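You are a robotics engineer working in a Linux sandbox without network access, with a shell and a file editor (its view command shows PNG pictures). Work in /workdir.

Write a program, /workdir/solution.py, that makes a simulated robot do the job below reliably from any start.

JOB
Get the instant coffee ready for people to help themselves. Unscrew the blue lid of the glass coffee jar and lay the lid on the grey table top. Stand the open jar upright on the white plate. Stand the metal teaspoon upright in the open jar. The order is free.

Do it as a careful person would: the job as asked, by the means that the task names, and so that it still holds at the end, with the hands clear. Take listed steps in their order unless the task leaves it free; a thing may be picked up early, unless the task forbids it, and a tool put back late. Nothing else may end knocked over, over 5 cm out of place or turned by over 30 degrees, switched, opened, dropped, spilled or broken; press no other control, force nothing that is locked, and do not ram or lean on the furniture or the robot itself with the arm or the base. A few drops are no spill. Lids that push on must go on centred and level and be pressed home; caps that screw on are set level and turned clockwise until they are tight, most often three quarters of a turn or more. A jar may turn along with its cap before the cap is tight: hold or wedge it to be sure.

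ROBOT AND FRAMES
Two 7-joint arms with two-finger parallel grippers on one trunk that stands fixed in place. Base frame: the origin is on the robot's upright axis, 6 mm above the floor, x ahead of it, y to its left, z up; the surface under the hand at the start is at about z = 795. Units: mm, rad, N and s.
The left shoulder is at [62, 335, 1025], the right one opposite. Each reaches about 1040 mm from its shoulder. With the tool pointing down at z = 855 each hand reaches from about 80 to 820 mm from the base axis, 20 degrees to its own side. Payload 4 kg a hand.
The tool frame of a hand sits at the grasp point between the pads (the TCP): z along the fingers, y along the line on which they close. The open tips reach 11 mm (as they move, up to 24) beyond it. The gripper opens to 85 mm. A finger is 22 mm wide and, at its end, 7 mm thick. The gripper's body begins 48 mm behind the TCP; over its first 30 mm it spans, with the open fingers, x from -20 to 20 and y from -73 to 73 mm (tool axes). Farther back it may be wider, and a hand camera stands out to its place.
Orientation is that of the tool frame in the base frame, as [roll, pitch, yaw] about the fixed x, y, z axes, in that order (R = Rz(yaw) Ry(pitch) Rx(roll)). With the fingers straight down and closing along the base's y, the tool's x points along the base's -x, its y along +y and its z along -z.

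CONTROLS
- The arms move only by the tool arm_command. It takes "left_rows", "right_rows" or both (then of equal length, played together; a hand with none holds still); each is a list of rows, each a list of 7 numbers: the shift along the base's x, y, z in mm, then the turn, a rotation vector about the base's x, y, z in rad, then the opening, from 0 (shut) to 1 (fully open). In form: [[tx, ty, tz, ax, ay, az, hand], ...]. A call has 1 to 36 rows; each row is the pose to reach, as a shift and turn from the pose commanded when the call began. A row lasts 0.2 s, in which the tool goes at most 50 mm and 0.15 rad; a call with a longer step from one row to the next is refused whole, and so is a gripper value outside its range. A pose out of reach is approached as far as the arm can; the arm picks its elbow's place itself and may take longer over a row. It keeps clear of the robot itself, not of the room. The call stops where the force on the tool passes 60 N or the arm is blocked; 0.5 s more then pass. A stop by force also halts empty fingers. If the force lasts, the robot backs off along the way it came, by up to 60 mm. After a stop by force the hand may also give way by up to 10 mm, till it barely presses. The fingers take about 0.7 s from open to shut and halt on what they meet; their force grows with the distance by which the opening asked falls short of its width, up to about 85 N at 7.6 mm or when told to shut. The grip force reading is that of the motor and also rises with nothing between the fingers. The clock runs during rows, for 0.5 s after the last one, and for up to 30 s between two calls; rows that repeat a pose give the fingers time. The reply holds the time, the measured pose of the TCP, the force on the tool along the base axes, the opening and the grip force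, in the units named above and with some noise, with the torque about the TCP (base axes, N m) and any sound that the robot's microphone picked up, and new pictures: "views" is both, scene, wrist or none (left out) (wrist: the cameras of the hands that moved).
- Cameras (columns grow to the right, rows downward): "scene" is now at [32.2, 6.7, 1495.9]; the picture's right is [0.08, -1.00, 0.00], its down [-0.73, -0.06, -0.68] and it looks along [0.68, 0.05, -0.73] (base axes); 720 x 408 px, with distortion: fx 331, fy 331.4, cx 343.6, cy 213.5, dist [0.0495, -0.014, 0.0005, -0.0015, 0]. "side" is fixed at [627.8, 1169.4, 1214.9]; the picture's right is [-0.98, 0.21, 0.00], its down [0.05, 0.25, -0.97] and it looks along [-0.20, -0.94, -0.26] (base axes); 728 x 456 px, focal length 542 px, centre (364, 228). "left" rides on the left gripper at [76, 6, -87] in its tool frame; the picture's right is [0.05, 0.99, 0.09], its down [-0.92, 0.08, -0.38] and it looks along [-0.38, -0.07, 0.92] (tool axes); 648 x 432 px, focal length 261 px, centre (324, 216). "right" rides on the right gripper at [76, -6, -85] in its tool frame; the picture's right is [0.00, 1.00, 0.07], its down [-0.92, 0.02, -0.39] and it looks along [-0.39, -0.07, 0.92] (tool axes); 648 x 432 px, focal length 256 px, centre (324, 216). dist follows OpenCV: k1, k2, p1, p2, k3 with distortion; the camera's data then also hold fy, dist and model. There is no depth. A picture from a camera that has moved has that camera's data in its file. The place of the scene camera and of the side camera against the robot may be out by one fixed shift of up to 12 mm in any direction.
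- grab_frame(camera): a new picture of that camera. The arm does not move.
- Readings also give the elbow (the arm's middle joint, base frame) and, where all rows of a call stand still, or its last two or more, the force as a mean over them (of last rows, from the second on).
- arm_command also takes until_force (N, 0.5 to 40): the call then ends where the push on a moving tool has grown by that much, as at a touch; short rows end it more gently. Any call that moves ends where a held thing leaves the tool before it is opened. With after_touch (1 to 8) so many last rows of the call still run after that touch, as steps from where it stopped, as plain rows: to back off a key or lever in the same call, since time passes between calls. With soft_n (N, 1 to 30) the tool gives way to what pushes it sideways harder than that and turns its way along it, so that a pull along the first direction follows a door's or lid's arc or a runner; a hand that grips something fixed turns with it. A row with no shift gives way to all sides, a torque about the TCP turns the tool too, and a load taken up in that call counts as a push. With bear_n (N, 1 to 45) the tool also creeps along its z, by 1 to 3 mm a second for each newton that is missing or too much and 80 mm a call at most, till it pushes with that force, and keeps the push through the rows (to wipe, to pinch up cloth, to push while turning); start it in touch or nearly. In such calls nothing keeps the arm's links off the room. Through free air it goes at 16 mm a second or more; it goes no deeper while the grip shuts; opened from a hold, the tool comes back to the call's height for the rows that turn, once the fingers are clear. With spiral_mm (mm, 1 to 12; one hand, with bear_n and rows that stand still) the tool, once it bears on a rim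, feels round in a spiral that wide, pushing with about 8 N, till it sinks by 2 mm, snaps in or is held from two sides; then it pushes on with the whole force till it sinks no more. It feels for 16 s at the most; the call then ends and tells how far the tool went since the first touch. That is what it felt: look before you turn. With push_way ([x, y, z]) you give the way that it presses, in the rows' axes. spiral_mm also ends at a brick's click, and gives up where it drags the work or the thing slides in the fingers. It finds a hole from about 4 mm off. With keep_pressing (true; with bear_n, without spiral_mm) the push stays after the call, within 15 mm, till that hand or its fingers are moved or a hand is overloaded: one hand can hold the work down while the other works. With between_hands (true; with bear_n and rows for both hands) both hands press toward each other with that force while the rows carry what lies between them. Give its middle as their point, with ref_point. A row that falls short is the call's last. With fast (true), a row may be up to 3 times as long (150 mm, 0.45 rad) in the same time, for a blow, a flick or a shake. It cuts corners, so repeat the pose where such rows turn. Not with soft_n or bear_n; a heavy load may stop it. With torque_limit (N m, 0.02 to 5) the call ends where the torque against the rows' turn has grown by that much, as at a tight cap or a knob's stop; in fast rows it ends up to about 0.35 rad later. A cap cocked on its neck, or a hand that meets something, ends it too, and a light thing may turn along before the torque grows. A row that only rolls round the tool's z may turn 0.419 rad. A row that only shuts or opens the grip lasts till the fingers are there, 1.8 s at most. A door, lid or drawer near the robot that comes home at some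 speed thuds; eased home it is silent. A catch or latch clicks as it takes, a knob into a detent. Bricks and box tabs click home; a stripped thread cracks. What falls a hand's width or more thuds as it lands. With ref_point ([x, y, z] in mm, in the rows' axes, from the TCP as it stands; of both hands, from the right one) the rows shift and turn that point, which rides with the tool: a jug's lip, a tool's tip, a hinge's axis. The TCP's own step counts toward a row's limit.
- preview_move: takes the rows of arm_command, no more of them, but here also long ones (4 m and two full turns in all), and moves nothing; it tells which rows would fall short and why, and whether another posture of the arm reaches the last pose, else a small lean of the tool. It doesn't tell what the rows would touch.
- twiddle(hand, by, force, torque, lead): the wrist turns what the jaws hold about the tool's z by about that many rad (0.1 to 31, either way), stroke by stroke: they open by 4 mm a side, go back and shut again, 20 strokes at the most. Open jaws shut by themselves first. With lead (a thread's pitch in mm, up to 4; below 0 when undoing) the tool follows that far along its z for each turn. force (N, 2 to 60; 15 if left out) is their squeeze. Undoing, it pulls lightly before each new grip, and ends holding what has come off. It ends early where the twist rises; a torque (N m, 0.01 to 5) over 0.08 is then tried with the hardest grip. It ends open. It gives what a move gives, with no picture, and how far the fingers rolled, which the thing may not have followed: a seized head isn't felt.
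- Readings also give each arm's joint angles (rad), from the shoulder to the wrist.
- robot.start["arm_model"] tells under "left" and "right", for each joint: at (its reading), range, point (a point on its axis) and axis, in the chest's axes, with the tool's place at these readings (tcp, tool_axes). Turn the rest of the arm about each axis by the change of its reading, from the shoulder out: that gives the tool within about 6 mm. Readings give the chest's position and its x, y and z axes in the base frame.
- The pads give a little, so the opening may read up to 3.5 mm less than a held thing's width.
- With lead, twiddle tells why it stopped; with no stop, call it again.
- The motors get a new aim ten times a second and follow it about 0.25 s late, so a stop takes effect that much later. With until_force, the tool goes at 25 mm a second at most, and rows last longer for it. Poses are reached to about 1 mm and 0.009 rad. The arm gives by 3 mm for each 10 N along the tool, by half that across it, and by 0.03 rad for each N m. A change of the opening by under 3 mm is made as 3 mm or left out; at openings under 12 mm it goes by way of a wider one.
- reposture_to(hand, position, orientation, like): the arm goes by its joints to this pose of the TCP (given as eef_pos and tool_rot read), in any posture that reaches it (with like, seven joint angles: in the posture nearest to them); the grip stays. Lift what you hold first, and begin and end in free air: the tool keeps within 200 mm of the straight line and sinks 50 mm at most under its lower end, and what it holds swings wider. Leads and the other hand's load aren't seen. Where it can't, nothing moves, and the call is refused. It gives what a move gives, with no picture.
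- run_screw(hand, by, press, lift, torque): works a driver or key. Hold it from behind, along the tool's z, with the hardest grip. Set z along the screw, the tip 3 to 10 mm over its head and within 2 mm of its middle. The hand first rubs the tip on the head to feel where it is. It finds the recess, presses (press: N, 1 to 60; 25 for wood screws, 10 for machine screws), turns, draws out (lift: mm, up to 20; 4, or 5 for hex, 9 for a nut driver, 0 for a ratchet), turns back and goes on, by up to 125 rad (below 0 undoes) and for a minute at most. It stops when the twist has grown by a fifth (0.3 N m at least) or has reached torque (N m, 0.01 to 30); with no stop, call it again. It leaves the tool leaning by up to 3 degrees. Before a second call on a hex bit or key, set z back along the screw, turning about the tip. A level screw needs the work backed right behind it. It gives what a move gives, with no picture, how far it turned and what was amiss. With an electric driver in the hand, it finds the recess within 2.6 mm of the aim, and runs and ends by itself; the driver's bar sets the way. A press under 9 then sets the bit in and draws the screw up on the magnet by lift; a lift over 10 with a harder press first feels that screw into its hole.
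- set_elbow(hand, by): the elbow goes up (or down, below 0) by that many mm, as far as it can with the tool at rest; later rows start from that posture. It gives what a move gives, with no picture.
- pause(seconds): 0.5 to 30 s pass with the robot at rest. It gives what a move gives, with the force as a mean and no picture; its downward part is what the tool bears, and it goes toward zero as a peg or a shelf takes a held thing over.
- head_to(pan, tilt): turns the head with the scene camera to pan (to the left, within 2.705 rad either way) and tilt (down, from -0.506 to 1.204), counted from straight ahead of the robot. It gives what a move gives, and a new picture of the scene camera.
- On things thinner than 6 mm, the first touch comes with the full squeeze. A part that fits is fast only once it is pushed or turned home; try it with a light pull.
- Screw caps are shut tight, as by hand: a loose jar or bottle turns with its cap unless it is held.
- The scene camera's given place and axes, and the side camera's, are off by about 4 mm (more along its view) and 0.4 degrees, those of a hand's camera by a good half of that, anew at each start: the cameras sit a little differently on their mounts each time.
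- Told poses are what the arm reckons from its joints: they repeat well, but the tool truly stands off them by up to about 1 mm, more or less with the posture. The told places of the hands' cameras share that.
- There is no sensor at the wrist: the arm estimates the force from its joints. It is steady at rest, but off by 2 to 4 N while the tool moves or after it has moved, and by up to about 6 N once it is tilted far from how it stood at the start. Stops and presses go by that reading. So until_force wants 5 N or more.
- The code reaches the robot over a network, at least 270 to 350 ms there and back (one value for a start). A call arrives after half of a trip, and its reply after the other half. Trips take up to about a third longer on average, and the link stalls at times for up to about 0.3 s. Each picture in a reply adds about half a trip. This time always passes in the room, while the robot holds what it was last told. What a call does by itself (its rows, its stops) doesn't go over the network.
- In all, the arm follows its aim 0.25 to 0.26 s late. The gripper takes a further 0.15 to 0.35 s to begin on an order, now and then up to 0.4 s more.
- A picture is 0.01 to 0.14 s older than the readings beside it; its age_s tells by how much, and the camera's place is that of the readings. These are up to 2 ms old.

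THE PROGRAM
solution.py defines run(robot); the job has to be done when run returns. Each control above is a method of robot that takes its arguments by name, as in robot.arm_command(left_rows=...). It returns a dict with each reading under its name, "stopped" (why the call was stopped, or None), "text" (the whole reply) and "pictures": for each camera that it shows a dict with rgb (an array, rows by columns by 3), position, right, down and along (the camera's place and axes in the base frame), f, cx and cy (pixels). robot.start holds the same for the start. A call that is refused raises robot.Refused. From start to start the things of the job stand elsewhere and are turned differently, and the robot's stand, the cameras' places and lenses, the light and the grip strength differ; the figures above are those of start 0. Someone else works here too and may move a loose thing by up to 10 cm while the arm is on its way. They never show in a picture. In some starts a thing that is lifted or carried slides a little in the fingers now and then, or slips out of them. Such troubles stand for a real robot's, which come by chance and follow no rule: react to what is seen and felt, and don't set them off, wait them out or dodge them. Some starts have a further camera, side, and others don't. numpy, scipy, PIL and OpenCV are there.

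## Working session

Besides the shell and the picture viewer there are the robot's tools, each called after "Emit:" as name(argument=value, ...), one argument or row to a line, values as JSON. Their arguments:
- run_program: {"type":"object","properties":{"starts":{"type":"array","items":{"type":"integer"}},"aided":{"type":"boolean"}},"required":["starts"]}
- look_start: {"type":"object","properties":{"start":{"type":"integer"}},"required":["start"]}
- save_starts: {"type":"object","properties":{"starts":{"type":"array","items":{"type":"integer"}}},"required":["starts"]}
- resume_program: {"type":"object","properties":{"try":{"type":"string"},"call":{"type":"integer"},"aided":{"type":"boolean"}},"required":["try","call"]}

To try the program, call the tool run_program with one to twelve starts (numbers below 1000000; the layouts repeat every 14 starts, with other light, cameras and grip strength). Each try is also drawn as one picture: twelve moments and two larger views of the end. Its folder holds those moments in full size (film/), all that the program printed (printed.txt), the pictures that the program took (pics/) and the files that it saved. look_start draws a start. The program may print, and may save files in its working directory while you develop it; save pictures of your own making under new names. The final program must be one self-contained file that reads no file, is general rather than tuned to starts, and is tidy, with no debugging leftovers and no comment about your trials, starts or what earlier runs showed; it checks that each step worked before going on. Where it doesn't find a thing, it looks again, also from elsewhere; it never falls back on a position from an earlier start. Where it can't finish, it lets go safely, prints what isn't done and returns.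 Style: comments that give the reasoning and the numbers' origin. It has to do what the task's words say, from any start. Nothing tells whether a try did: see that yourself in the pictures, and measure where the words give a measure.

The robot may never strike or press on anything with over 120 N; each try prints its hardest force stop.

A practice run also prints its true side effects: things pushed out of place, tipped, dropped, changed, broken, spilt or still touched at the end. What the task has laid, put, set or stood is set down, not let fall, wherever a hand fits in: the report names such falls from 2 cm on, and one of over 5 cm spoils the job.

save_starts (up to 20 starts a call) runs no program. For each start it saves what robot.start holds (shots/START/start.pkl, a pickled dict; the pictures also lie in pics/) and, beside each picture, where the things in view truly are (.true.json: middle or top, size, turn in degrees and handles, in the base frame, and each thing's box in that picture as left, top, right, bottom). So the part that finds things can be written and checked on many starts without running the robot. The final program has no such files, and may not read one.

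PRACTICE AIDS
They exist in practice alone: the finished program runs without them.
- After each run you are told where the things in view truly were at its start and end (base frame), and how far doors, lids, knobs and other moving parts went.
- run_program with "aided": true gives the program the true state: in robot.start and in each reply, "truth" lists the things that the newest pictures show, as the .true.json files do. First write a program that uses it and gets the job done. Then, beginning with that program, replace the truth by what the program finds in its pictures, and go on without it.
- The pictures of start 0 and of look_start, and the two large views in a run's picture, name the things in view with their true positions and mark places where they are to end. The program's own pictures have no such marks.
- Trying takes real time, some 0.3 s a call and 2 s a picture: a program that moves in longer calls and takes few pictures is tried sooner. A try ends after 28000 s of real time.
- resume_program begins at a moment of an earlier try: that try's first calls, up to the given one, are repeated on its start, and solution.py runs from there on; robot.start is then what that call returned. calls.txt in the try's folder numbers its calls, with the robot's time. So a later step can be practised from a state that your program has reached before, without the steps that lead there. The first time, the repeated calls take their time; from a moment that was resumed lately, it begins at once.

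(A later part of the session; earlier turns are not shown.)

```bash
cd /workdir && sed -n 420,910p src/p4_job.py
```

```text
        for azimuth in ahead + np.array(sorted(np.arange(-2, 2, 0.1), key=awkwardness)):
            path = jar_approach(scene.jar, azimuth)
            postures = rig.feasible(hand, path, FULL_OPENING, 6, ("table", "jar"))
            leg = postures and (path, postures[-1])
            for start, goal in zip([scene.jar] + route, route):
                if leg and apart(start, goal) > 0:
                    leg = carry_path(rig, hand, leg[1], leg[0][-1], start, goal)
            if leg:
                return hand, azimuth, route
    raise Setback("no hand can take the jar to the plate")


def jar_approach(foot, azimuth):
    """From 130 mm the whole jar and its surroundings are in view; at 65 mm the tips are about to pass it."""
    return [backed(side_grip(foot, azimuth), distance) for distance in (130, 65, 0)]


def sight_jar(rig, scene, hand):
    """Correct the jar's place by a close look from the side."""
    seen = find_jar([rig.look(hand)], around(scene.jar), scene.jar[2])
    # White on its label can make it seem narrower, and so farther off. If it truly is, the fingers just miss it.
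    if seen is not None and from_line(seen, scene.jar, scene.jar + 100 * rig.tool(hand)[:3, 2]) > 20:
        raise Setback("the jar has been moved")
    if scene.confirms_jar(seen, 15):
        scene.put_jar(seen)
        note("close_in", "jar", scene)


def take_jar(rig, scene, hand, azimuth):
    rig.travel(hand, jar_approach(scene.jar, azimuth)[0])
    for stage in (0, 1):
        sight_jar(rig, scene, hand)
        if rig.move(hand, jar_approach(scene.jar, azimuth)[stage:stage + 2], 10.0, TOUCH_FORCE):
            raise Setback("the hand met something on its way round the jar")
    if not rig.take(hand, "jar", shift(scene.jar)):
        raise Setback("the fingers missed the jar")
    scene.publish()


def watch(rig, hand, point, side, slopes, distances, see):
    """Look down at a point with a free hand, from about that side, and from up to three places."""
    poses = []
    for slope, distance, aside in itertools.product(slopes, distances, (0, -0.45, 0.45, -0.9, 0.9)):
        back = heading(side + SIDE[hand] * aside) * np.cos(slope) + UP * np.sin(slope)
        poses.append(make_pose(point + distance * back, -back, UP))
    clear = (pose for pose in poses if rig.feasible(hand, [pose], FULL_OPENING, 70, ())
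             and rig.arm_gap(hand, [rig.arms[hand].solve(pose)]) > 80)
    for pose in itertools.islice(clear, 3):
        rig.travel(hand, pose)
        seen = see(rig.look(hand))
        if seen is not None:
            return seen
    return None


def carry_jar(rig, scene, hand, goal):
    """Carry the jar to over a foot, and tell whether that could be done in the present grip."""
    below = rig.held(hand)[:3, 3].copy()
    drop, below[2] = below[2] - scene.jar[2], scene.jar[2]
    leg = carry_path(rig, hand, rig.angles(hand), shift(-drop * UP) @ rig.tool(hand), below, goal)
    if leg:
        rig.travel(OTHER[hand], stand_pose(OTHER[hand], STANDS[-1]))
        rig.move(hand, leg[0][:1], 12.0)
        rig.move(hand, leg[0][1:-1], 20.0)  # at 100 mm/s a jar that slips out stays on its foot
    return bool(leg)


def set_jar_down(rig, scene, hand, level):
    foot = rig.held(hand)[:3, 3]
    rig.feel(hand, (level - 12 - foot[2]) * UP)  # with no touch by then, it stands and the pads slide on it
    scene.put_jar(np.append(foot[:2], level))
    rig.loads[hand] = ("jar", np.linalg.inv(rig.tool(hand)) @ shift(scene.jar))  # it may have slid in the grip


def leave_jar(rig, scene, hand):
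    """A jar that has tilted in the grip rocks back against the open hand; a second grip centres it."""
    rig.grip(hand, FULL_OPENING)
    rig.close_on(hand, "jar")
    rig.leave(hand, "jar", [backed(rig.tool(hand), JAR_RADIUS + 10)])
    scene.publish()
    rig.move(hand, [backed(rig.tool(hand), 40)], 15.0)


def jar_to_plate(rig, scene, hand):
    """The plate may be moved while the jar is on its way, so it is looked at once the jar is over it."""
    def see(view):
        return find_plate([view], around(scene.plate), scene.table)

    other = OTHER[hand]
    for _ in range(4):
        if not carry_jar(rig, scene, hand, scene.plate + PLATE_FLOOR * UP):
            break
        side = bearing(-rig.outward(other, scene.plate)) - SIDE[other] * 0.5
        seen = watch(rig, other, scene.plate, side, (1.2, 0.95, 0.75, 0.6), (350, 450), see)
        if seen is None:
            break
        scene.plate = seen
        note("close_in", "plate", scene)
        scene.publish()
        if apart(rig.held(hand)[:3, 3], scene.plate) < 10:
            set_jar_down(rig, scene, hand, scene.table + PLATE_FLOOR)
            return
    # Here the jar may hang over the plate's rim, so it goes back to near where it came from.
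    for foot in sorted(free_feet(rig, scene), key=lambda foot: apart(foot, scene.jar))[:100:10]:
        if carry_jar(rig, scene, hand, foot):
            break
    raise Setback("the plate is not where the jar can be taken")


def serve_jar(rig, scene):
    """Open the jar if it is shut, and stand it on the plate."""
    hand, azimuth, route = plan_jar(rig, scene)
    note("plan_jar", hand, azimuth, route)
    legs = [(foot, apart(foot, before) > 0) for before, foot in zip([scene.jar] + route, route)]
    take_jar(rig, scene, hand, azimuth)
    scene.begun = True
    for foot, carried in legs:
        if carried and apart(foot, scene.plate) < PLATE_WELL:
            jar_to_plate(rig, scene, hand)
        elif carried:
            if not carry_jar(rig, scene, hand, foot):
                raise Setback("the jar cannot be carried on in this grip")
            set_jar_down(rig, scene, hand, scene.table)
        if scene.jar_shut():
            unscrew(rig, scene, OTHER[hand])
            if not lay_lid(rig, scene):
                break
    leave_jar(rig, scene, hand)
    if rig.holder("lid"):  # this arm was in the lid's way
        rig.travel(hand, stand_pose(hand, STANDS[-1]))
        move_lid(rig, scene)


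# ---------------------------------------------------------------------------------------------
# The spoon
# ---------------------------------------------------------------------------------------------

# Where to pinch the spoon's edges, from the handle's end, and each place's drawback in rad of lean. At
# 62 mm the handle arches high on either face. The ends are for a spoon that lies hard by another thing.
PINCHES = {62: 0.0, 76: 0.3, 116: 1.0, 35: 1.0, 10: 1.3}
BITE = 26  # how much of the handle the second hand takes; this leaves 25 mm between the hands
BITE_OPENING = 40


def handle_grip(angle, facing):
    """In the spoon's frame: the grip on the handle's flat faces, fingers along it or at that angle."""
    tips = make_pose((BITE - SPOON_LENGTH / 2, 0, 3), heading(0), facing * heading(np.pi / 2))
    return backed(tips @ turn((0, angle, 0), (0, 0, -BITE / 2)), tip_reach(0))


def insertion(rig, hand, jar, spoon_in_tool):
    """Poses that lead the spoon from over the mouth down to 9 mm over the jar's floor; or None.

    Where the reach asks for it, the spoon leans about the mouth's middle, less and less as the
    bowl goes deeper: it has 20 mm to the wall. The last pose draws the open fingers out again.
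    """
    mouth, poses = jar + JAR_HEIGHT * UP, []
    # Deeper than this, the links behind the fingers would meet the rim; sooner if they stand askew.
    bottom = JAR_HEIGHT - JAR_FLOOR - 9 - 25 * abs(spoon_in_tool[0, 0])
    for depth in (-30, 30, 70, 110, bottom - 20):
        middle = 7 if depth < 50 else 3  # over the spoon's underside: first of the bowl, then of the fingers
        tip = make_pose(placed(spoon_in_tool, (SPOON_LENGTH / 2, 0, middle)), spoon_in_tool[:3, 0], heading(0))
        upright = make_pose(mouth - depth * UP, -UP, rig.outward(hand, mouth)) @ np.linalg.inv(tip)
        poses.append(rig.leaning(hand, upright, min(0.55, 20 / max(depth, 1)), mouth))
    if rig.arms[hand].follow(poses) is None:
        return None
    along = poses[-1][:3, :3] @ spoon_in_tool[:3, 0]
    return poses + [shift(20 * along) @ poses[-1]]


def handover(rig, scene, giver, spoon_in_tool, angle, margin):
    """Poses for the giving hand (offer, away) and the taking hand (ready, grip); or None.

    With the spoon slanting, bowl down, both hands can come from above and meet low over the table.
    """
    taker = OTHER[giver]
    if angle is None:
        return None
    taking_hand = placed(spoon_in_tool @ handle_grip(angle, SIDE[taker]), np.vstack(hand_parts(BITE_OPENING)))
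    if cKDTree(taking_hand).query(np.vstack(hand_parts(pinch_opening(spoon_in_tool))))[0].min() < margin:
        return None
    for height, slope, swing, x, y in itertools.product((45, 130, 220), (0.8, 1.1, 0.5), (0, 0.5, -0.5),
                                                        (500, 420, 580), (0, 120, -120)):
        toward = heading(SIDE[taker] * np.pi / 2 + swing)
        along = -toward * np.cos(slope) - UP * np.sin(slope)
        middle = (x, y, scene.table + height + np.sin(slope) * SPOON_LENGTH / 2)
        spoon = make_pose(middle, UP * np.cos(slope) - toward * np.sin(slope), along)
        offer, grip = spoon @ np.linalg.inv(spoon_in_tool), spoon @ handle_grip(angle, SIDE[taker])
        giving, taking = [offer, backed(offer, 100)], [backed(grip, 100), grip]
        if (rig.gap(placed(spoon, SHAPES["spoon"]), ("table",)) > 35 and
                rig.feasible(giver, giving, BITE_OPENING, 35) and rig.feasible(taker, taking, BITE_OPENING, 35)):
            return giving, taking
    return None


def grip_angle(rig, scene, hand):
    """The least angle between fingers and handle with which the hand reaches into the jar; or None."""
    return next((angle for angle in (0, 0.1, 0.2, 0.3, 0.4)
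                 if insertion(rig, hand, scene.jar + 8 * rig.outward(hand, scene.jar),
                              np.linalg.inv(handle_grip(angle, SIDE[hand])))), None)


def pinch_opening(spoon_in_tool):
    """What leaves each finger 7 mm beside the handle or the bowl, whichever lies between them."""
    place = placed(np.linalg.inv(spoon_in_tool), tip_reach(0) * UP)[0] + SPOON_LENGTH / 2
    return 22 if place < SPOON_NECK else 43


def pinches(rig, scene, hand):
    """Ways to pick the spoon up, as (effort, poses from above down), the least effort first. After
    two misses at one place, the others get their turn."""
    floor = scene.spoon[2, 3]
    under = ("table", "plate") if floor > scene.table + 1 else ("table",)
    ways = []
    for place, drawback in PINCHES.items():
        spot = placed(scene.spoon, (place - SPOON_LENGTH / 2, 0, 0))
        drawback += 4 * (scene.misses_near(spot, 20) // 2)
        ways += [(lean + drawback, lean, spot) for lean in np.arange(0, 0.56, 0.05)]
    for effort, lean, spot in sorted(ways, key=lambda way: way[0]):
        across = bearing(rig.outward(hand, spot)) + np.pi / 2
        grips = [turn(-lean * heading(across + aside), spot)
                 @ backed(make_pose(spot, -UP, facing * scene.spoon[:3, 0]), tip_reach(0))
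                 for facing in (1, -1) for aside in np.arange(8 if lean else 1) * np.pi / 4]
        for grip in sorted(grips, key=lambda grip: rig.strain(hand, [grip])):
            opening = pinch_opening(np.linalg.solve(grip, scene.spoon))
            lowest = placed(grip, np.vstack(hand_parts(opening)))[:, 2].min()
            grip = shift((floor - lowest) * UP) @ grip  # a leaning hand lands on a corner
            poses = [rig.leaning(hand, backed(grip, 90), 0.5), shift(20 * UP) @ grip, grip]
            if rig.feasible(hand, poses, opening, 2, under) and rig.feasible(hand, poses[:1], FULL_OPENING, 15):
                yield effort, poses


def best_pinch(rig, scene, hand):
    """Effort and poses of the hand's best way to pick the spoon up. A pinch that it cannot be passed on
    from means laying it down again first, which counts as much as 2 rad of lean."""
    angle, best = grip_angle(rig, scene, OTHER[hand]), (np.inf, None)
    for effort, poses in pinches(rig, scene, hand):
        if effort > best[0]:
            break
        if handover(rig, scene, hand, np.linalg.solve(poses[-1], scene.spoon), angle, 14):
            return effort + angle, poses
        best = min(best, (effort + 2, poses), key=lambda option: option[0])
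    return best


def reach_spoon(rig, scene):
    """Bring the better placed hand over the spoon. Gives the hand and the poses down to the pinch."""
    effort, hand = min((best_pinch(rig, scene, hand)[0], hand) for hand in SIDE)
    if not np.isfinite(effort):
        raise Setback("no hand can get at the spoon")

    def plan():
        return best_pinch(rig, scene, hand)[1]

    def see():  # from here print scores about 0.03, the spoon on print 0.04 or more, on bare top 0.08 or more
        spot = scene.spoon[:3, 3]
        for pose, score in find_spoons([rig.look(hand)], around(spot) & (scene.inside > 0), scene.ground):
            if score > (0.037 if apart(pose[:3, 3], spot) < 10 or scene.on_plate(spot) else 0.06):
                return pose
        return None

    rig.travel(OTHER[hand], stand_pose(OTHER[hand], STANDS[-1]))
    return hand, close_in(rig, scene, hand, "spoon", plan, see)


def pick_spoon(rig, scene):
    for scene.spoon in sorted(scene.spoons, key=scene.doubt):
        try:
            hand, (over, near, grip) = reach_spoon(rig, scene)
            break
        except Setback as setback:
            print("Setback:", setback)
    else:
        raise Setback("the spoon was not picked up")
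    tips = placed(grip, tip_reach(0) * UP)
    # The tips shut just clear of the table. After a miss they brush it: on its face, the spoon lies lower.
    clearance = -1 if scene.misses_near(tips, 20) else 1.5
    scene.missed_pinches.append(tips)
    rig.grip(hand, pinch_opening(np.linalg.solve(grip, scene.spoon)))
    rig.travel(hand, over)
    rig.move(hand, between(over, near, 4)[2:3], 25.0)
    if rig.move(hand, [near], 4.0, TOUCH_FORCE) or not rig.feel(hand, -36 * UP):
        raise Setback("the fingers did not find the table beside the spoon")
    rig.move(hand, [shift(clearance * UP) @ rig.tool(hand)])
    if not rig.take(hand, "spoon", scene.spoon):
        raise Setback("the fingers missed the spoon")
    scene.missed_pinches.pop()
    scene.look_alikes += [spoon[:3, 3] for spoon in scene.spoons if apart(spoon[:3, 3], tips) > SPOON_LENGTH]
    rig.move(hand, [near, over], 20.0)


def lay_spoon(rig, scene, hand):
    """Lay the spoon down where the hand that is farther from the jar can pinch it from straight above."""
    shoulder = max((arm.shoulder for arm in rig.arms.values()), key=lambda shoulder: apart(scene.jar, shoulder))
    place, facing = rig.held(hand)[:3, 3], bearing(rig.held(hand)[:, 0])
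    costs = apart(AREA, place) + 5 * np.maximum(0, apart(AREA, shoulder) - 680) + 5 * np.maximum(0, 30 - scene.room)
    costs[(scene.inside < 90) | (apart(AREA, place) < 50)] = np.inf
    for _, foot, radius, _ in rig.obstacles[1:]:
        costs[apart(AREA, foot) < radius + SPOON_LENGTH / 2 + 10] = np.inf
    for spot, yaw in itertools.product(cheapest(costs), sorted(np.arange(-3, 3, 0.5), key=abs)):
        spoon = shift(spot + scene.table * UP) @ turn((facing + yaw) * UP)
        grip = spoon @ np.linalg.inv(rig.loads[hand][1])
        over, near = rig.above(hand, grip, 90), shift(20 * UP) @ grip
        if rig.feasible(hand, [over, near, grip], BITE_OPENING, 15):
            rig.travel(hand, over)
            if not rig.move(hand, [near], 4.0, TOUCH_FORCE):
                rig.feel(hand, -36 * UP)
            rig.release(hand, BITE_OPENING)
            rig.move(hand, [near, over], 20.0)
            return
    raise Setback("there is no room to lay the spoon down")


def pass_spoon(rig, giver, giving, taking):
    """Tells whether the other hand got the handle. Either way, the empty hand then goes to rest."""
    taker, (offer, away), (ready, grip) = OTHER[giver], giving, taking
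    rig.travel(giver, offer)
    rig.grip(taker, BITE_OPENING)
    rig.travel(taker, ready)
    rig.move(taker, [backed(grip, BITE + 15)], 25.0)
    passed = not rig.move(taker, [grip], 5.0, TOUCH_FORCE) and rig.take(taker, "spoon", rig.held(giver))
    empty, way_out = (giver, away) if passed else (taker, ready)
    rig.release(empty, BITE_OPENING)
    rig.move(empty, [way_out], 20.0)
    rig.travel(empty, stand_pose(empty, STANDS[-1]))
    return passed


def sight_spoon(rig, hand):
    """The spoon may have swung between the pads, so the other hand looks at its face."""
    other, spoon = OTHER[hand], rig.held(hand)
    pivot = np.array([(BITE - SPOON_LENGTH) / 2, 0, 0])

    def see(view):  # the right swing scores 0.07 or more, the others under 0.05
        fits = [fit_spoon([view], spoon @ turn(swing * UP, pivot)) for swing in np.arange(-0.6, 0.61, 0.15)]
        note("held", [(np.linalg.solve(spoon, pose)[:2, 3], score) for pose, score in fits])
        pose, score = max(fits, key=lambda fit: fit[1])
        return pose if score > 0.06 else None

    face = spoon[:3, 2] * np.sign(spoon[:3, 2] @ -rig.outward(other, spoon[:3, 3]))
    seen = watch(rig, other, spoon[:3, 3], bearing(face), (0.6, 0.35, 0.9), (200, 280, 360), see)
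    if seen is not None:  # a slide along the handle is left out: it is the hand that must stop at the rim
        slide = (placed(np.linalg.solve(seen, spoon), pivot) - pivot) * heading(0)
        rig.loads[hand] = ("spoon", np.linalg.solve(rig.tool(hand), seen @ shift(slide)))


def sight_mouth(rig, scene, hand):
    """Check that the jar is under the spoon. This look and the survey are each good to about 4 mm."""
    seen = find_clear_jar([rig.look(hand)], apart(AREA, scene.jar) < JAR_RADIUS, scene.jar[2])
    if scene.confirms_jar(seen, 9):
        scene.put_jar((seen + scene.jar) / 2)
        note("close_in", "jar", scene)


def way_up(rig, hand, way_down):
    return [pose for pose in way_down[:0:-1] if pose[2, 3] > rig.tool(hand)[2, 3]] + way_down[:1]


def lower_spoon(rig, scene, hand, poses):
    if rig.move(hand, poses[1:2], 4.0, TOUCH_FORCE):
        raise Setback("the spoon met the jar's rim")
    sight_mouth(rig, scene, hand)
    scene.spoon_in_jar = True  # with its bowl in the mouth, it can slip nowhere else
    # A touch near the end is the jar's floor. Before that it is the coffee, which gets a second push.
    for _ in range(2):
        below = [pose for pose in poses[2:] if pose[2, 3] < rig.tool(hand)[2, 3]]
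        if not rig.move(hand, below, 4.0, 5) or rig.tool(hand)[2, 3] < poses[-1][2, 3] + 25:
            # Opened wider than 16 mm, the fingers would press on the neck.
            rig.leave(hand, "spoon", way_up(rig, hand, poses[2:]), 10)
            return
    raise Setback("the spoon did not go down into the jar")


def stand_spoon(rig, scene, hand):
    def plan():
        poses = insertion(rig, hand, scene.jar, rig.loads[hand][1]) if rig.holder("spoon") else None
        if poses is None:
            raise Setback("the spoon cannot be brought over the jar")
        return poses

    rig.travel(hand, plan()[0])
    sight_spoon(rig, hand)
    sight_mouth(rig, scene, hand)
    poses = plan()
    rig.move(hand, poses[:1], 10.0)
    try:
        lower_spoon(rig, scene, hand, poses)
    finally:  # out by the same way, with the spoon if it is still held
        scene.spoon_in_jar &= not rig.holder("spoon")
        rig.move(hand, way_up(rig, hand, poses), 8.0)


def serve_spoon(rig, scene):
    if not rig.holder("spoon"):
        pick_spoon(rig, scene)
    hand = rig.holder("spoon")
    if hand and rig.loads[hand][1][2, 0] < 0.7:  # it lies across the fingers, not along them
        poses = handover(rig, scene, hand, rig.loads[hand][1], grip_angle(rig, scene, OTHER[hand]), 8)
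        if poses is None or not pass_spoon(rig, hand, *poses):
            lay_spoon(rig, scene, hand)
            raise Setback("the spoon could not be passed on as it was held")
    if not rig.holder("spoon"):
        raise Setback("the spoon has slipped out")
    stand_spoon(rig, scene, rig.holder("spoon"))


# ---------------------------------------------------------------------------------------------
# The job
# ---------------------------------------------------------------------------------------------

ROUNDS = 20
TRIES = 8  # for each step


def clear_hands(rig, scene):
    """From any state to the hands at rest. The jar is set down; a lid or spoon stays in hand."""
    hands = sorted(SIDE, key=lambda hand: -rig.tool(hand)[2, 3])  # the upper one first
    for hand in hands:
        if rig.holder("jar") == hand:
            set_jar_down(rig, scene, hand, scene.table)
            leave_jar(rig, scene, hand)
        elif hand not in rig.loads and rig.asked[hand] == 0:
            rig.release(hand, FULL_OPENING if rig.width(hand) > 40 else rig.width(hand) + 10)
        if scene.table is not None:
            scene.publish()
        if min(rig.gap(np.vstack(rig.parts(hand)[:-1])), rig.arm_gap(hand, [rig.angles(hand)])) < 30:
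            way_out = (rig.leaning(hand, backed(rig.tool(hand), distance), 0.3) for distance in (80, 60, 40, 20))
            rig.move(hand, [next((pose for pose in way_out if pose is not None), rig.tool(hand))], 15.0)
    for hand in hands:
        rig.travel(hand, stand_pose(hand, STANDS[-1]))
        if hand not in rig.loads and rig.width(hand) < FULL_OPENING - 1:
            rig.release(hand)


def missing_steps(rig, scene):
    """What is not done, each with its step, or with None where the step cannot be begun.
    A thing that is still in hand is dealt with first."""
    found = scene.jar is not None and scene.plate is not None
    opened = found and not scene.jar_shut()
    lid_loose = opened and scene.lid is not None
    plate_free = found and not (lid_loose and scene.on_plate(scene.lid))
    served = opened and scene.on_plate(scene.jar, WELL_PLAY)
    steps = (
        ("lid", "the lid was not laid on the table top", scene.lid_on_table(), lid_loose, move_lid),
        ("jar", "the jar does not stand open on the plate", served, plate_free, serve_jar),
        ("spoon", "the spoon was not stood in the jar", scene.spoon_in_jar, served and scene.spoons, serve_spoon))
    return {text: step if opened and rig.holder(name) or ready and not rig.loads else None
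            for name, text, done, ready, step in steps if not done}


def put_down_loads(rig, scene):
    """On giving up: lower whatever is still in hand until it touches, and let go there."""
    for hand in list(rig.loads):
        rest = rig.tool(hand)
        rig.move(hand, [shift((scene.table - rest[2, 3]) * UP) @ rest], 5.0, TOUCH_FORCE)
        rig.release(hand)
        rig.move(hand, [rest])


def run(robot):
    rig = Rig(robot)
    scene = Scene(rig)
    rig.call("head_to", pan=0.0, tilt=0.95)  # the whole table is then in the head's picture
    missing, tried = {"the table could not be surveyed": None}, []
    for round_number in range(ROUNDS):
        try:
            clear_hands(rig, scene)
            scene.survey(not scene.spoon_in_jar and not rig.holder("spoon"))
            note("survey", scene)
            missing = missing_steps(rig, scene)
            if not missing:
                print("Done: the lid lies on the table, and the jar stands on the plate with the spoon in it.")
                return
            ready = [step for step in missing.values() if step and tried.count(step) < TRIES]
            step = min(ready, key=tried.count, default=None)
            tried.append(step)
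            if round_number == ROUNDS - 1 or tried[-len(ELSEWHERE):] == [None] * len(ELSEWHERE):
                break  # no round is left to check a step, or no survey from any stand has shown a way on
            if step:
                step(rig, scene)
        except (Setback, robot.Refused) as setback:
            print("Setback:", setback)
    for last_resort in (put_down_loads, clear_hands):
        try:
            last_resort(rig, scene)
        except (Setback, robot.Refused) as setback:
            print("Setback:", setback)
    print("Not done:", "; ".join(missing))
```

```bash
cd /workdir && cat src/p2_vision.py
```

```text
# ---------------------------------------------------------------------------------------------
# Seeing. There is no depth, so each finder proposes places in space and asks the pictures.
# ---------------------------------------------------------------------------------------------

AREA = grid(np.arange(170, 1000, 2.0), np.arange(-740, 740, 2.0))  # all that the arms reach


def cell_of(place):
    cell = np.round((place[:2] - AREA[0, 0, :2]) / 2).astype(int)
    return tuple(np.clip(cell, 0, np.subtract(AREA.shape[:2], 1)))


def around(place):
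    """The cells of AREA where a thing last seen at this place can be: it may be moved by 100 mm."""
    return apart(AREA, place) < 125


def local_contrast(image, reach):
    """The range of an image's values within so many pixels."""
    steps = itertools.product(range(-reach, reach + 1), repeat=2)
    return np.ptp([np.roll(image, step, (0, 1)) for step in steps], axis=0)


class View:
    """A picture with its camera. Its colour maps are NaN where a screen hides the room."""

    def __init__(self, picture, screens=(), correction=0.0):
        self.origin = np.array(picture["position"]) + correction
        self.axes = np.array([picture[name] for name in ("right", "down", "along")])
        self.focal = np.array([picture["f"], picture.get("fy", picture["f"])])
        self.centre = np.array([picture["cx"], picture["cy"]]) - 0.5
        self.distortion = picture.get("dist")

        rgb = cv2.GaussianBlur(picture["rgb"].astype(np.float32), (0, 0), 0.6) + 8  # 8 calms the blacks
        rgb[self.covered(screens, rgb.shape[:2])] = np.nan
        # Table, floor and paper fill most of any picture and are all but neutral, so dividing
        # by the medians takes out both colour cast and exposure.
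        rgb /= np.nanmedian(rgb / rgb.mean(-1, keepdims=True), axis=(0, 1)) * np.nanmedian(rgb)
        red, green, blue = np.moveaxis(rgb, -1, 0)
        self.light, self.grey = np.log(rgb), np.log(rgb.mean(-1))
        self.blue = np.clip(8 * (0.88 - np.maximum(red, green) / blue), 0, 1)
        self.green = np.clip(8 * (0.88 - np.maximum(red, blue) / green), 0, 1)
        dark = np.clip(5 * (0.75 - rgb.mean(-1)), 0, 1)
        self.coffee_or_label = np.maximum(dark, self.blue) * (1 - self.green)
        self.busy = np.clip(8 * (local_contrast(self.grey, 2) - 0.15), 0, 1)

    def covered(self, screens, shape):
        """The pixels behind convex clouds of points, with a margin of 5."""
        mask = np.zeros(shape, np.uint8)
        for screen in screens:
            pixels = self.project(screen)
            pixels = pixels[np.isfinite(pixels[:, 0])].astype(np.int32)
            if len(pixels) > 2:
                cv2.fillConvexPoly(mask, cv2.convexHull(pixels), 1)
        return cv2.dilate(mask, np.ones((11, 11))) > 0

    def hide(self, screens):
        """Blank tall things out of the grey map, in which flat things are looked for."""
        self.grey[self.covered(screens, self.grey.shape)] = np.nan

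    def project(self, points):
        """Pixel coordinates; NaN for points that are not well in front of the lens."""
        local = (points - self.origin) @ self.axes.T
        xy = local[..., :2] / np.where(local[..., 2:] > 10, local[..., 2:], np.nan)
        if self.distortion is not None:
            # The polynomial holds only inside the picture; its skew terms stay under a pixel.
            k1, k2 = self.distortion[:2]
            square = np.minimum((xy * xy).sum(-1, keepdims=True), 3)
            xy = xy * (1 + square * (k1 + square * k2))
        return (xy * self.focal + self.centre).astype(np.float32)

    def at(self, image, points, nudge=0.0):
        """What one of the colour maps shows at points in space, optionally some pixels aside."""
        pixels = np.nan_to_num(self.project(points) + np.float32(nudge), nan=-9)
        values = cv2.remap(image, pixels.reshape(len(pixels), -1, 2), None, cv2.INTER_LINEAR,
                           borderValue=(np.nan,) * 3)
        return values.reshape(pixels.shape[:-1] + image.shape[2:])


def search(score, start, spans, step):
    """The point within the spans (x, y, z) that scores best, coarsely and then finely."""
    best, spans = np.array(start, float), np.array(spans, float)
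    for _ in range(2):
        points = best + grid(*(np.arange(-s, s + step / 2, step) for s in spans)).reshape(-1, 3)
        scores = np.nan_to_num(score(points))
        best, spans, step = points[np.argmax(scores)], np.minimum(spans, step), step / 4
    return best, scores.max()


def camera_error(pictures_and_tools):
    """By how much a hand's camera is off its told place (tool axes), from its own open fingers.

    The jar leaves the fingers 5 mm a side, and the told place alone may be out by nearly that.
    """
    steps = np.linspace(0, 1, 8)[:, None]
    edges = (((10, 43.5, 10), (10, 48, 10), (0.6, 0, 0.6)),  # a pad's outline: from, to, outward
             ((7, 42.5, 11), (-7, 42.5, 11), (0, -0.9, 0)),
             ((-11, 42.5, 6), (-11, 42.5, -12), (0, -0.9, 0)))
    finger = np.vstack([np.hstack([a + steps * np.subtract(b, a), np.tile(out, (8, 1))]) for a, b, out in edges])
    outline, outward = np.hsplit(np.vstack([finger, finger * (1, -1, 1, 1, -1, 1)]), 2)
    views = [(View(picture), tool) for picture, tool in pictures_and_tools]

    def dark_on_light(errors):
        points = outline - errors[:, None]
        rises = [view.at(view.grey, placed(tool, points + outward))
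                 - view.at(view.grey, placed(tool, points - outward)) for view, tool in views]
        return np.nanmean(rises, axis=(0, 2))

    error, contrast = search(dark_on_light, (0, 0, 0), (9, 9, 9), 1.0)
    return error if contrast > 0.25 else np.zeros(3)


def table_height(views, guess):
    """The height at which the print on the papers coincides in the pictures."""
    def agreement(height):
        layers = [view.at(view.grey, AREA[20:-40, 80:-80] + height * UP) for view in views]
        details = [np.nan_to_num(np.clip(cv2.GaussianBlur(a, (0, 0), 1) - cv2.GaussianBlur(a, (0, 0), 3), -.05, .05))
                   for a in layers]
        return sum(np.sum(a * b) for a, b in itertools.combinations(details, 2))

    rough = max(guess + np.arange(-40, 41, 4.0), key=agreement)
    return max(rough + np.arange(-3, 3.1, 0.5), key=agreement) - 2  # the sheets are 0 to 4 mm thick


def silhouette(view, profile, foot):
    """Up to 120 points round the outline of a round thing, from its foot, with outward normals in pixels."""
    surface = rings(profile, 48)
    pixels = view.project(surface + foot)
    corners = cv2.convexHull(pixels, returnPoints=False)[:, 0]
    corners = np.append(corners, corners[0])
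    sides = np.diff(pixels[corners], axis=0)
    along = np.append(0, np.cumsum(np.linalg.norm(sides, axis=1)))
    marks = np.arange(0, along[-1] - 1, max(3, along[-1] / 120))
    points = np.column_stack([np.interp(marks, along, c) for c in surface[corners].T])
    radii, heights = np.transpose(profile)
    points[:, :2] = unit(points[:, :2]) * np.interp(points[:, 2:], heights, radii)  # a hull spans a waist
    return points, unit(sides[:, ::-1] * (1, -1))[np.searchsorted(along, marks, "right") - 1]


def fit_outline(views, colour, profile, foot, stages):
    """Move a round thing, by stages of (spans, step), to where its colour ends at its outline and
    lighter ground begins. Gives its foot and a score."""
    def score(feet):
        values = []
        for view, points, outward in outlines:
            def drop(image, reach):
                inside, outside = (view.at(image, feet[:, None] + points, n * outward) for n in (-reach, reach))
                return inside - outside

            lighter = np.maximum(-drop(view.light, 1).min(-1), 0)
            shade = getattr(view, colour)
            values.append(lighter / (lighter + 0.4) + 0.3 * (drop(shade, 1) + drop(shade, 4)))
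        # An outline that is partly hidden must not win by what little shows of it.
        return np.nansum(np.hstack(values), 1) / np.maximum(np.isfinite(np.hstack(values)).sum(1), fullest)

    for spans, step in stages:
        outlines = []
        for view in views:
            if np.isfinite(view.project(rings(profile, 48) + foot)).all():
                points, normals = silhouette(view, profile, foot)
                # The two samples lie one search step apart, so that no edge falls between the trials.
                pixels = 0.6 * step * view.focal[0] / np.linalg.norm(points.mean(0) + foot - view.origin)
                outlines.append((view, points, normals * max(1.2, pixels)))
        if not outlines:
            return foot, 0.0
        fullest = 0.9 * max(len(points) for _, points, _ in outlines)
        foot, best = search(score, foot, spans, step)
    return foot, best


def disc_mean(image, radius):
    kernel = cv2.getStructuringElement(cv2.MORPH_ELLIPSE, (2 * int(radius) + 1,) * 2).astype(np.float32)
    return cv2.filter2D(image, -1, kernel / kernel.sum())


def peaks(scores, count, gap):
    """Cells of the highest local maxima that lie at least the gap apart."""
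    tops = np.argwhere((scores == ndimage.maximum_filter(scores, 2 * gap + 1)) & (scores > 0.02))
    return [tuple(cell) for cell in tops[np.argsort(-scores[tuple(tops.T)])[:count]]]


def columns(views, colour, where, base, heights, radius, vote=np.nanmin):
    """Likely feet, each with a score, of an upright thing of that colour and radius.

    By default a point in space counts only if every view that sees it shows the colour there,
    which leaves out whatever stands on the floor beyond the table.
    """
    points = AREA[::2, ::2] + base * UP
    filled = np.zeros(points.shape[:2], np.float32)
    for height in heights:
        seen = np.array([view.at(getattr(view, colour), points + height * UP) for view in views])
        filled += np.where(np.isfinite(seen).sum(0) >= min(2, len(views)), vote(seen, 0), 0) / len(heights)
    scores = 4 / 3 * (disc_mean(filled, radius / 4) - disc_mean(filled, radius / 2))  # disc less ring
    return [(points[cell], scores[cell]) for cell in peaks(scores * where[::2, ::2], 4, 12)]


def find_lid(views, where, bases):
    """The middle of the lid's lower edge, if that is at about one of the given heights; else None."""
    profile = ((LID_RADIUS, 0), (LID_RADIUS - 1, LID_HEIGHT - 2), (LID_RADIUS - 3, LID_HEIGHT))
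    leeway = 12 if len(views) > 1 else 0  # one view alone cannot tell height from size
    # Lying, it is behind the jar in some views, so they need not all agree.
    found = [one for base in bases
             for one in columns(views, "blue", where, base, [LID_HEIGHT / 2], LID_RADIUS, np.nanmean)]
    foot, filled = max(found, key=lambda one: one[1], default=(None, 0))
    if filled < 0.4:
        return None
    foot, outline = fit_outline(views, "blue", profile, foot, [((12, 12, leeway), 3.0), ((2, 2, leeway / 6), 2.0)])
    note("lid", foot, outline, filled)
    return foot if outline > 0.55 else None


FOOT_SEARCH = (((66, 66, 0), 6.0), ((10, 10, 0), 2.0))  # along one line of sight, a column is 60 mm out


def find_jar(views, where, base):
    """The jar's foot, or None. Open or shut, it is a column of dark coffee and blue label."""
    fits = []
    for foot, filled in columns(views, "coffee_or_label", where, base, (20, 45, 70, 95), JAR_RADIUS):
        foot, outline = fit_outline(views, "coffee_or_label", JAR_PROFILE, foot, FOOT_SEARCH)
        note("jar", foot, outline, filled)
        if where[cell_of(foot)] and outline > (0.45 if len(views) > 1 else 0.38) and filled > 0.15:
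            fits.append((outline, foot))
    return max(fits, key=lambda fit: fit[0], default=(0, None))[1]


def find_clear_jar(views, where, base):
    """Where its coffee is too loose to make it dark, the jar is still a column full of small contrasts."""
    found = columns(views, "busy", where, base, (20, 50, 80, 110, 140), JAR_RADIUS)
    note("clear", found[:2])
    return next((foot for foot, score in found if score > 0.33), None)


def find_mug(views, where, table):
    """The green mug's pose, x toward its handle, or None."""
    profile = ((MUG_RADIUS, 2), (MUG_RADIUS, MUG_HEIGHT))
    handle = grid(MUG_RADIUS + np.arange(10, MUG_HANDLE, 6), [0], np.arange(20, 85, 8)).reshape(-1, 3)
    # From above only its white inside shows, so here the views need not all agree.
    for foot, score in columns(views, "green", where, table, (5, 20, 35), MUG_RADIUS, np.nanmean):
        note("mug", foot, score)
        if score > 0.1:
            foot, _ = fit_outline(views, "green", profile, foot, FOOT_SEARCH)
            poses = [shift(foot) @ turn(angle * UP) for angle in np.radians(np.arange(0, 360, 10))]
            points, body = np.array([placed(pose, handle) for pose in poses]), [rings(profile, 24) + foot]
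            beside_body = [view.at(view.green * ~view.covered(body, view.green.shape), points) for view in views]
            return poses[np.argmax(np.nansum(beside_body, (0, 2)))]
    return None


def edge_field(view, points):
    """Edges on a level grid of points, as complex numbers that turn twice as fast as the edge's
    normal. Light on dark and dark on light then count alike, print and grain cancel out, and any
    edge that stands well out of the grain has the same weight."""
    light = view.at(view.grey, points)
    slope = cv2.Sobel(light, -1, 0, 1, scale=1 / 8) + 1j * cv2.Sobel(light, -1, 1, 0, scale=1 / 8)
    grain = max(0.015, 3 * np.nanquantile(np.abs(slope), 0.4))  # most of any picture is plain
    return slope ** 2 / (np.abs(slope) ** 2 + grain ** 2)


def along_outline(field, outline):
    """For each cell: how well the edges follow a closed outline (in cells) centred there, and
    which share of that outline is in sight."""
    sides = np.roll(outline, -1, axis=0) - outline
    normals = sides[:, 1] - 1j * sides[:, 0]
    half = int(np.abs(outline).max()) + 2
    cells = tuple(np.round(outline + sides / 2 + half).astype(int).T)
    pattern, weight = np.zeros((2 * half + 1,) * 2, np.complex64), np.zeros((2 * half + 1,) * 2, np.float32)
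    np.add.at(pattern, cells, normals ** 2 / np.abs(normals))
    np.add.at(weight, cells, np.abs(normals))

    def correlate(image, kernel):
        return cv2.filter2D(np.nan_to_num(image).astype(np.float32), -1, kernel / weight.sum(),
                            borderType=cv2.BORDER_CONSTANT)

    return (correlate(field.real, pattern.real) + correlate(field.imag, pattern.imag),
            correlate(np.isfinite(field), weight))


def find_plate(views, where, table):
    """The plate's foot, or None. It may look as grey as the table, but its rim always shows."""
    fields = [edge_field(view, AREA + (table + PLATE_HEIGHT) * UP) for view in views]
    best = np.zeros(AREA.shape[:2])
    for radius in PLATE_RADIUS + np.arange(-6, 7, 2):
        match, seen = np.sum([along_outline(field, rings([(radius / 2, 0)], 300)[:, :2]) for field in fields], 0)
        best = np.maximum(best, where * match / np.maximum(seen, 0.55 + 0.2 * len(views)))  # a short arc is no proof
    note("rim", AREA.reshape(-1, 3)[np.argmax(best)], best.max())
    return AREA.reshape(-1, 3)[np.argmax(best)] + table * UP if best.max() > 0.45 else None


def flat_edges(views, table):
    """The edge field of what lies in the table's plane; all else falls elsewhere in each view."""
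    fields = np.array([edge_field(view, AREA + (table + 1) * UP) for view in views])
    return ndimage.gaussian_filter(np.nanmedian(fields.real, 0) + 1j * np.nanmedian(fields.imag, 0), 1)


def find_table_top(views, head_view, table, known_point):
    """For each cell of AREA, how far it lies inside the table's outline (below 0: outside)."""
    field = flat_edges(views, table)
    strength = np.abs(field)
    # The floor's joints can coincide in two views, so an edge counts only as much as every view
    # shows it nearby: within 4 mm, or within 16 mm for the head's camera.
    for view, size in [(view, 5) for view in views] + [(head_view, 17)]:
        own = ndimage.gaussian_filter(edge_field(view, AREA + table * UP).real, 1)
        along, across = (ndimage.maximum_filter(np.nan_to_num(sign * own, nan=1), size) for sign in (1, -1))
        strength = np.minimum(strength, np.where(field.real > 0, along, across))
    edge = strength > 0.1
    places, directions = AREA[edge], (strength * field / np.abs(field))[edge]
    offsets = np.arange(-1300, 1300, 4)

    def two_sides(angle, width, counted):
        """Strength and middle of the best two long lines, that far apart, across a direction."""
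        weights = counted * np.maximum(0, (directions * np.exp(-2j * angle)).real)
        lines, _ = np.histogram(places @ heading(angle), np.append(offsets - 2, offsets[-1] + 2), weights=weights)
        lines = ndimage.uniform_filter(lines, 3) - ndimage.median_filter(lines, 13)  # print is no line
        pairs = (np.roll(lines, width // 8) + np.roll(lines, -width // 8))
        pairs *= np.abs(offsets - known_point @ heading(angle)) < width / 2
        return pairs.max(), offsets[np.argmax(pairs)]

    def rectangle(angle):
        long_sides, ahead = two_sides(angle, TABLE_DEPTH, 1)
        between = np.abs(places @ heading(angle) - ahead) < TABLE_DEPTH / 2
        short_sides, aside = two_sides(angle + np.pi / 2, TABLE_WIDTH, between)
        return long_sides + short_sides, angle, ahead, aside

    _, angle, ahead, aside = max(rectangle(angle) for angle in np.radians(np.arange(-25, 25, 0.25)))
    note("table", np.degrees(angle), ahead * heading(angle) + aside * heading(angle + np.pi / 2))
    return np.minimum(TABLE_DEPTH / 2 - np.abs(AREA @ heading(angle) - ahead),
                      TABLE_WIDTH / 2 - np.abs(AREA @ heading(angle + np.pi / 2) - aside))


def bare_room(views, table, on_table):
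    """For each cell of AREA, the distance to the nearest sheet, print or thing."""
    field = flat_edges(views, table)
    plain = on_table & (np.abs(field) < 0.17)
    # Blank paper has no edges, but it is lighter than the top, and yellower or bluer. Under half of
    # the plain cells are paper, so the 30th percentile is the top's own colour in each view.
    lights = [view.at(view.light, AREA + table * UP) for view in views]
    rise = np.nanmedian([light - np.nanquantile(light[plain], 0.3, axis=0) for light in lights], 0)
    rise = cv2.blur(np.nan_to_num(rise), (5, 5))
    paleness = rise.mean(-1) + 2 * np.abs(rise[..., 1] - rise[..., 2])  # top: up to 0.15; paper: from 0.2
    marks, _ = ndimage.label((np.abs(field) >= 0.17) | (paleness > 0.17), np.ones((3, 3)))
    marked = (marks > 0) & (np.bincount(marks.ravel())[marks] > 40)  # smaller ones are scratches
    return 2 * ndimage.distance_transform_edt(np.pad(on_table & np.isfinite(field) & ~marked, 1))[1:-1, 1:-1]


def spoon_outline():
    """Points round the spoon and their outward normals. The spoon's frame has its origin on the
    table under its middle, x toward the bowl and z up."""
    along = np.concatenate([[0.1, 2], np.arange(5, 94, 5.0), np.arange(94, 137, 2.5), [138.5, 139.9]])
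    half, height = (np.interp(along, SPOON_SHAPE[:, 0], SPOON_SHAPE[:, i]) for i in (1, 2))
    side = np.column_stack([along - SPOON_LENGTH / 2, half, height])
    points = np.vstack([side, side[::-1] * (1, -1, 1)])
    return points, unit(np.cross(UP, np.roll(points, -1, 0) - np.roll(points, 1, 0)))


def fit_spoon(views, guess):
    """Refine a spoon's pose. The score is high where the picture changes across the outline but
    neither beside it nor, as print does, along it; and that on both sides of handle and bowl."""
    outline, normals = spoon_outline()
    quarter = 2 * (outline[:, 0] > SPOON_NECK - SPOON_LENGTH / 2) + (outline[:, 1] > 0)

    def pose(change):  # a unit moves the outline across itself by about 1 mm at most
        return guess @ shift((2 * change[0], change[1], 0)) @ turn(UP * change[2] / 60)

    def edginess(changes):
        poses = np.array([pose(change) for change in changes])
        turns = poses[:, :3, :3].transpose(0, 2, 1)
        points, outward = outline @ turns + poses[:, None, :3, 3], normals @ turns
        offsets, scores = (2 * np.cross(guess[:3, 2], outward) - outward, -outward, 0, outward, 3 * outward), []
        for view in views:
            pixel = max(1.0, 1.1 * np.linalg.norm(guess[:3, 3] - view.origin) / view.focal[0])
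            greys = np.array([view.at(view.grey, points + pixel * offset) for offset in offsets])
            jumps = np.array([np.ptp(some, axis=0) for some in (greys[:2], greys[1:4], greys[3:])])
            along, across, beside = jumps / (jumps + 0.3)
            scores.append(across - np.maximum(beside, 0.7 * along))
        scores = np.nan_to_num(np.nanmean(scores, 0))
        quarters = np.array([scores[:, quarter == k].mean(1) for k in range(4)])
        return 0.7 * quarters.mean(0) + 0.3 * quarters.min(0)

    change, score = search(edginess, (0, 0, 0), (6, 6, 6), 1.5)
    return pose(change), score


def find_spoons(views, where, ground):
    """Likely poses of the spoon with their scores, the best first. Ground is what it would lie on,
    as a point for each cell of AREA.

    It mirrors the room, so it has no colour of its own, only sharp contrasts inside its outline.
    """
    contrasts = [local_contrast(view.at(view.grey, ground + 8 * UP), 1) for view in views]
    glitter = np.nan_to_num(np.clip(2.5 * np.nanmedian(contrasts, 0) - 0.2, 0, 1), nan=0.15).astype(np.float32)

    angles = np.radians(np.arange(0, 360, 6))
    matches = []
    for angle in angles:
        cells = np.round(placed(turn(angle * UP), spoon_outline()[0])[:, 1::-1] / 2 + 45).astype(np.int32)
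        distance = ndimage.distance_transform_edt(cv2.fillPoly(np.ones((91, 91), np.uint8), [cells], 0))
        inside, outside = distance == 0, (distance > 2.5) & (distance < 8)
        matches.append(cv2.filter2D(glitter, -1, inside / inside.sum() - 1.3 * outside / outside.sum()))

    best, found = np.max(matches, 0), []
    for cell in peaks(best * where, 8, 20):
        angle = angles[np.argmax([match[cell] for match in matches])]
        guesses = [shift(ground[cell]) @ turn((angle + flip) * UP) for flip in (0, np.pi)]
        pose, outline = max((fit_spoon(views, guess) for guess in guesses), key=lambda fit: fit[1])
        found.append((pose, outline * best[cell]))
    found.sort(key=lambda fit: -fit[1])
    note("spoons", [(pose[:2, 3], np.degrees(bearing(pose[:, 0])), 10 * score) for pose, score in found[:3]])
    return found
```

```bash
cd /workdir && cat dev/plain.py; cat /tmp/x.py; ls runs | tail -30; cat runs/042_start82/printed.txt; cat dev/resume.py
```

```text
# views of a try of the final build, from its pictures alone
exec(open('/workdir/dev/rep.py').read())
import json
ST=pickle.load(open('/workdir/shots/0/start.pkl','rb')); ARMS={h:Arm(ST,h) for h in SIDE}
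class Plain:
    def __init__(s,name):
        s.name=name; s.F=[f for f in sorted(glob.glob(f'/workdir/runs/{name}/pics/*.png')) if not os.path.basename(f).startswith(('000','001'))]
        s.ends=[i for i,f in enumerate(s.F) if 'scene' in f]; s.mount={}; s.err={}
        for j,h in enumerate(SIDE):
            s.mount[h]=np.linalg.solve(s.campose(2+j),stand_pose(h,STANDS[1]))
            s.err[h]=camera_error([(s.pic(i),s.tool(i)) for i in range(j,8,2)])
        s.close=[i for i in range(len(s.F)) if not any(e-8<=i<=e for e in s.ends)]
    def cam(s,i): return s.F[i].split('_')[-1][:-4]
    def meta(s,i): p=json.load(open(s.F[i][:-4]+'.json')); p['position']=np.array(p['position']); return p
    def pic(s,i): return dict(s.meta(i),rgb=cv2.imread(s.F[i])[...,::-1].copy())
    def campose(s,i): p=s.meta(i); return make_pose(p['position'],p['along'],np.array(p['right']))
    def tool(s,i): return s.campose(i)@s.mount[s.cam(i)]
    def parts(s,i):
        q=ARMS[s.cam(i)].solve(s.tool(i),any_roll=True)
        return [placed(s.tool(i),p) for p in hand_parts(85)] if q is None else ARMS[s.cam(i)].parts(q,hand_parts(85))
    def view(s,i):
        p=s.pic(i); e=next((e for e in s.ends if e-8<=i<=e),None)
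        K=[i] if e is None else [e-8+2*min((i-e+8)//2,3)+j for j in(0,1)]
        return View(p,[q for k in K for q in s.parts(k) if np.linalg.norm(q.mean(0)-p['position'])>40], 0 if i==e else s.tool(i)[:3,:3]@s.err[s.cam(i)])
    def survey(s,k): V=[s.view(i) for i in range(s.ends[k]-8,s.ends[k]+1)]; return V[:-1],V[-1]
    crop=Rec.crop
exec(open('/workdir/dev/plain.py').read())
R=Plain('042_start82'); sc=Scene(None); sc.read(*R.survey(0),True); sc.begun=True; ims=[]
def f(F): return ' '.join(f'({p[0,3]:.0f},{p[1,3]:.0f})@{np.degrees(bearing(p[:,0])):.0f}:{1000*s:.0f}' for p,s in F[:3])
for k in range(3,11):
    V,H=R.survey(k); sc.read(V,H,False); print('S',k,f(find_spoons(V,sc.inside>10,sc.ground)))
    for i in R.close:
        if R.ends[k]<i<R.ends[k+1]:
            c=R.tool(i)[:3,3]; F=find_spoons([R.view(i)],around(c),sc.ground); print('    C',i,c[:2],f(F[:1]))
            if apart(c,(560,50))<60: ims.append(R.crop(i,np.append(F[0][0][:2,3],800),90,330,[(placed(F[0][0],spoon_outline()[0]),(255,0,0))]))
ims=(ims+[ims[0]*0]*8)[:8]; save([ims[:4],ims[4:]])
040_start34
040_start38
040_start40
040_start46
040_start47
040_start55
041_start56
041_start57
041_start58
041_start59
041_start60
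041_start61
041_start62
041_start63
041_start64
041_start65
041_start66
041_start67
042_start68
042_start69
042_start70
042_start71
042_start72
042_start73
042_start74
042_start75
042_start78
042_start80
042_start81
042_start82
Setback: the jar is not where it was
Setback: stopped (left hand): the held thing left the tool; the commanded pose is now the measured one
Setback: the spoon is not where it was
Setback: the spoon is not where it was
Setback: the spoon is not where it was
Setback: the spoon is not where it was
Setback: the spoon was not picked up
Setback: stopped in row 6 (right hand): the held thing left the tool; the commanded pose is now the measured one
Setback: the spoon is not where it was
Setback: the spoon is not where it was
Setback: the spoon is not where it was
Setback: the spoon is not where it was
Setback: the spoon was not picked up
Setback: the spoon is not where it was
Setback: the spoon is not where it was
Setback: the spoon is not where it was
Setback: the spoon is not where it was
Setback: the spoon was not picked up
Setback: the spoon is not where it was
Setback: the fingers missed the spoon
Setback: the spoon is not where it was
Setback: the spoon is not where it was
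Setback: the spoon is not where it was
Setback: the spoon is not where it was
Setback: the spoon was not picked up
Setback: the spoon is not where it was
Setback: the spoon is not where it was
Setback: the spoon is not where it was
Setback: the spoon is not where it was
Setback: the spoon was not picked up
Not done: the spoon was not stood in the jar

Scene.lid_on_table=lambda self:True
```

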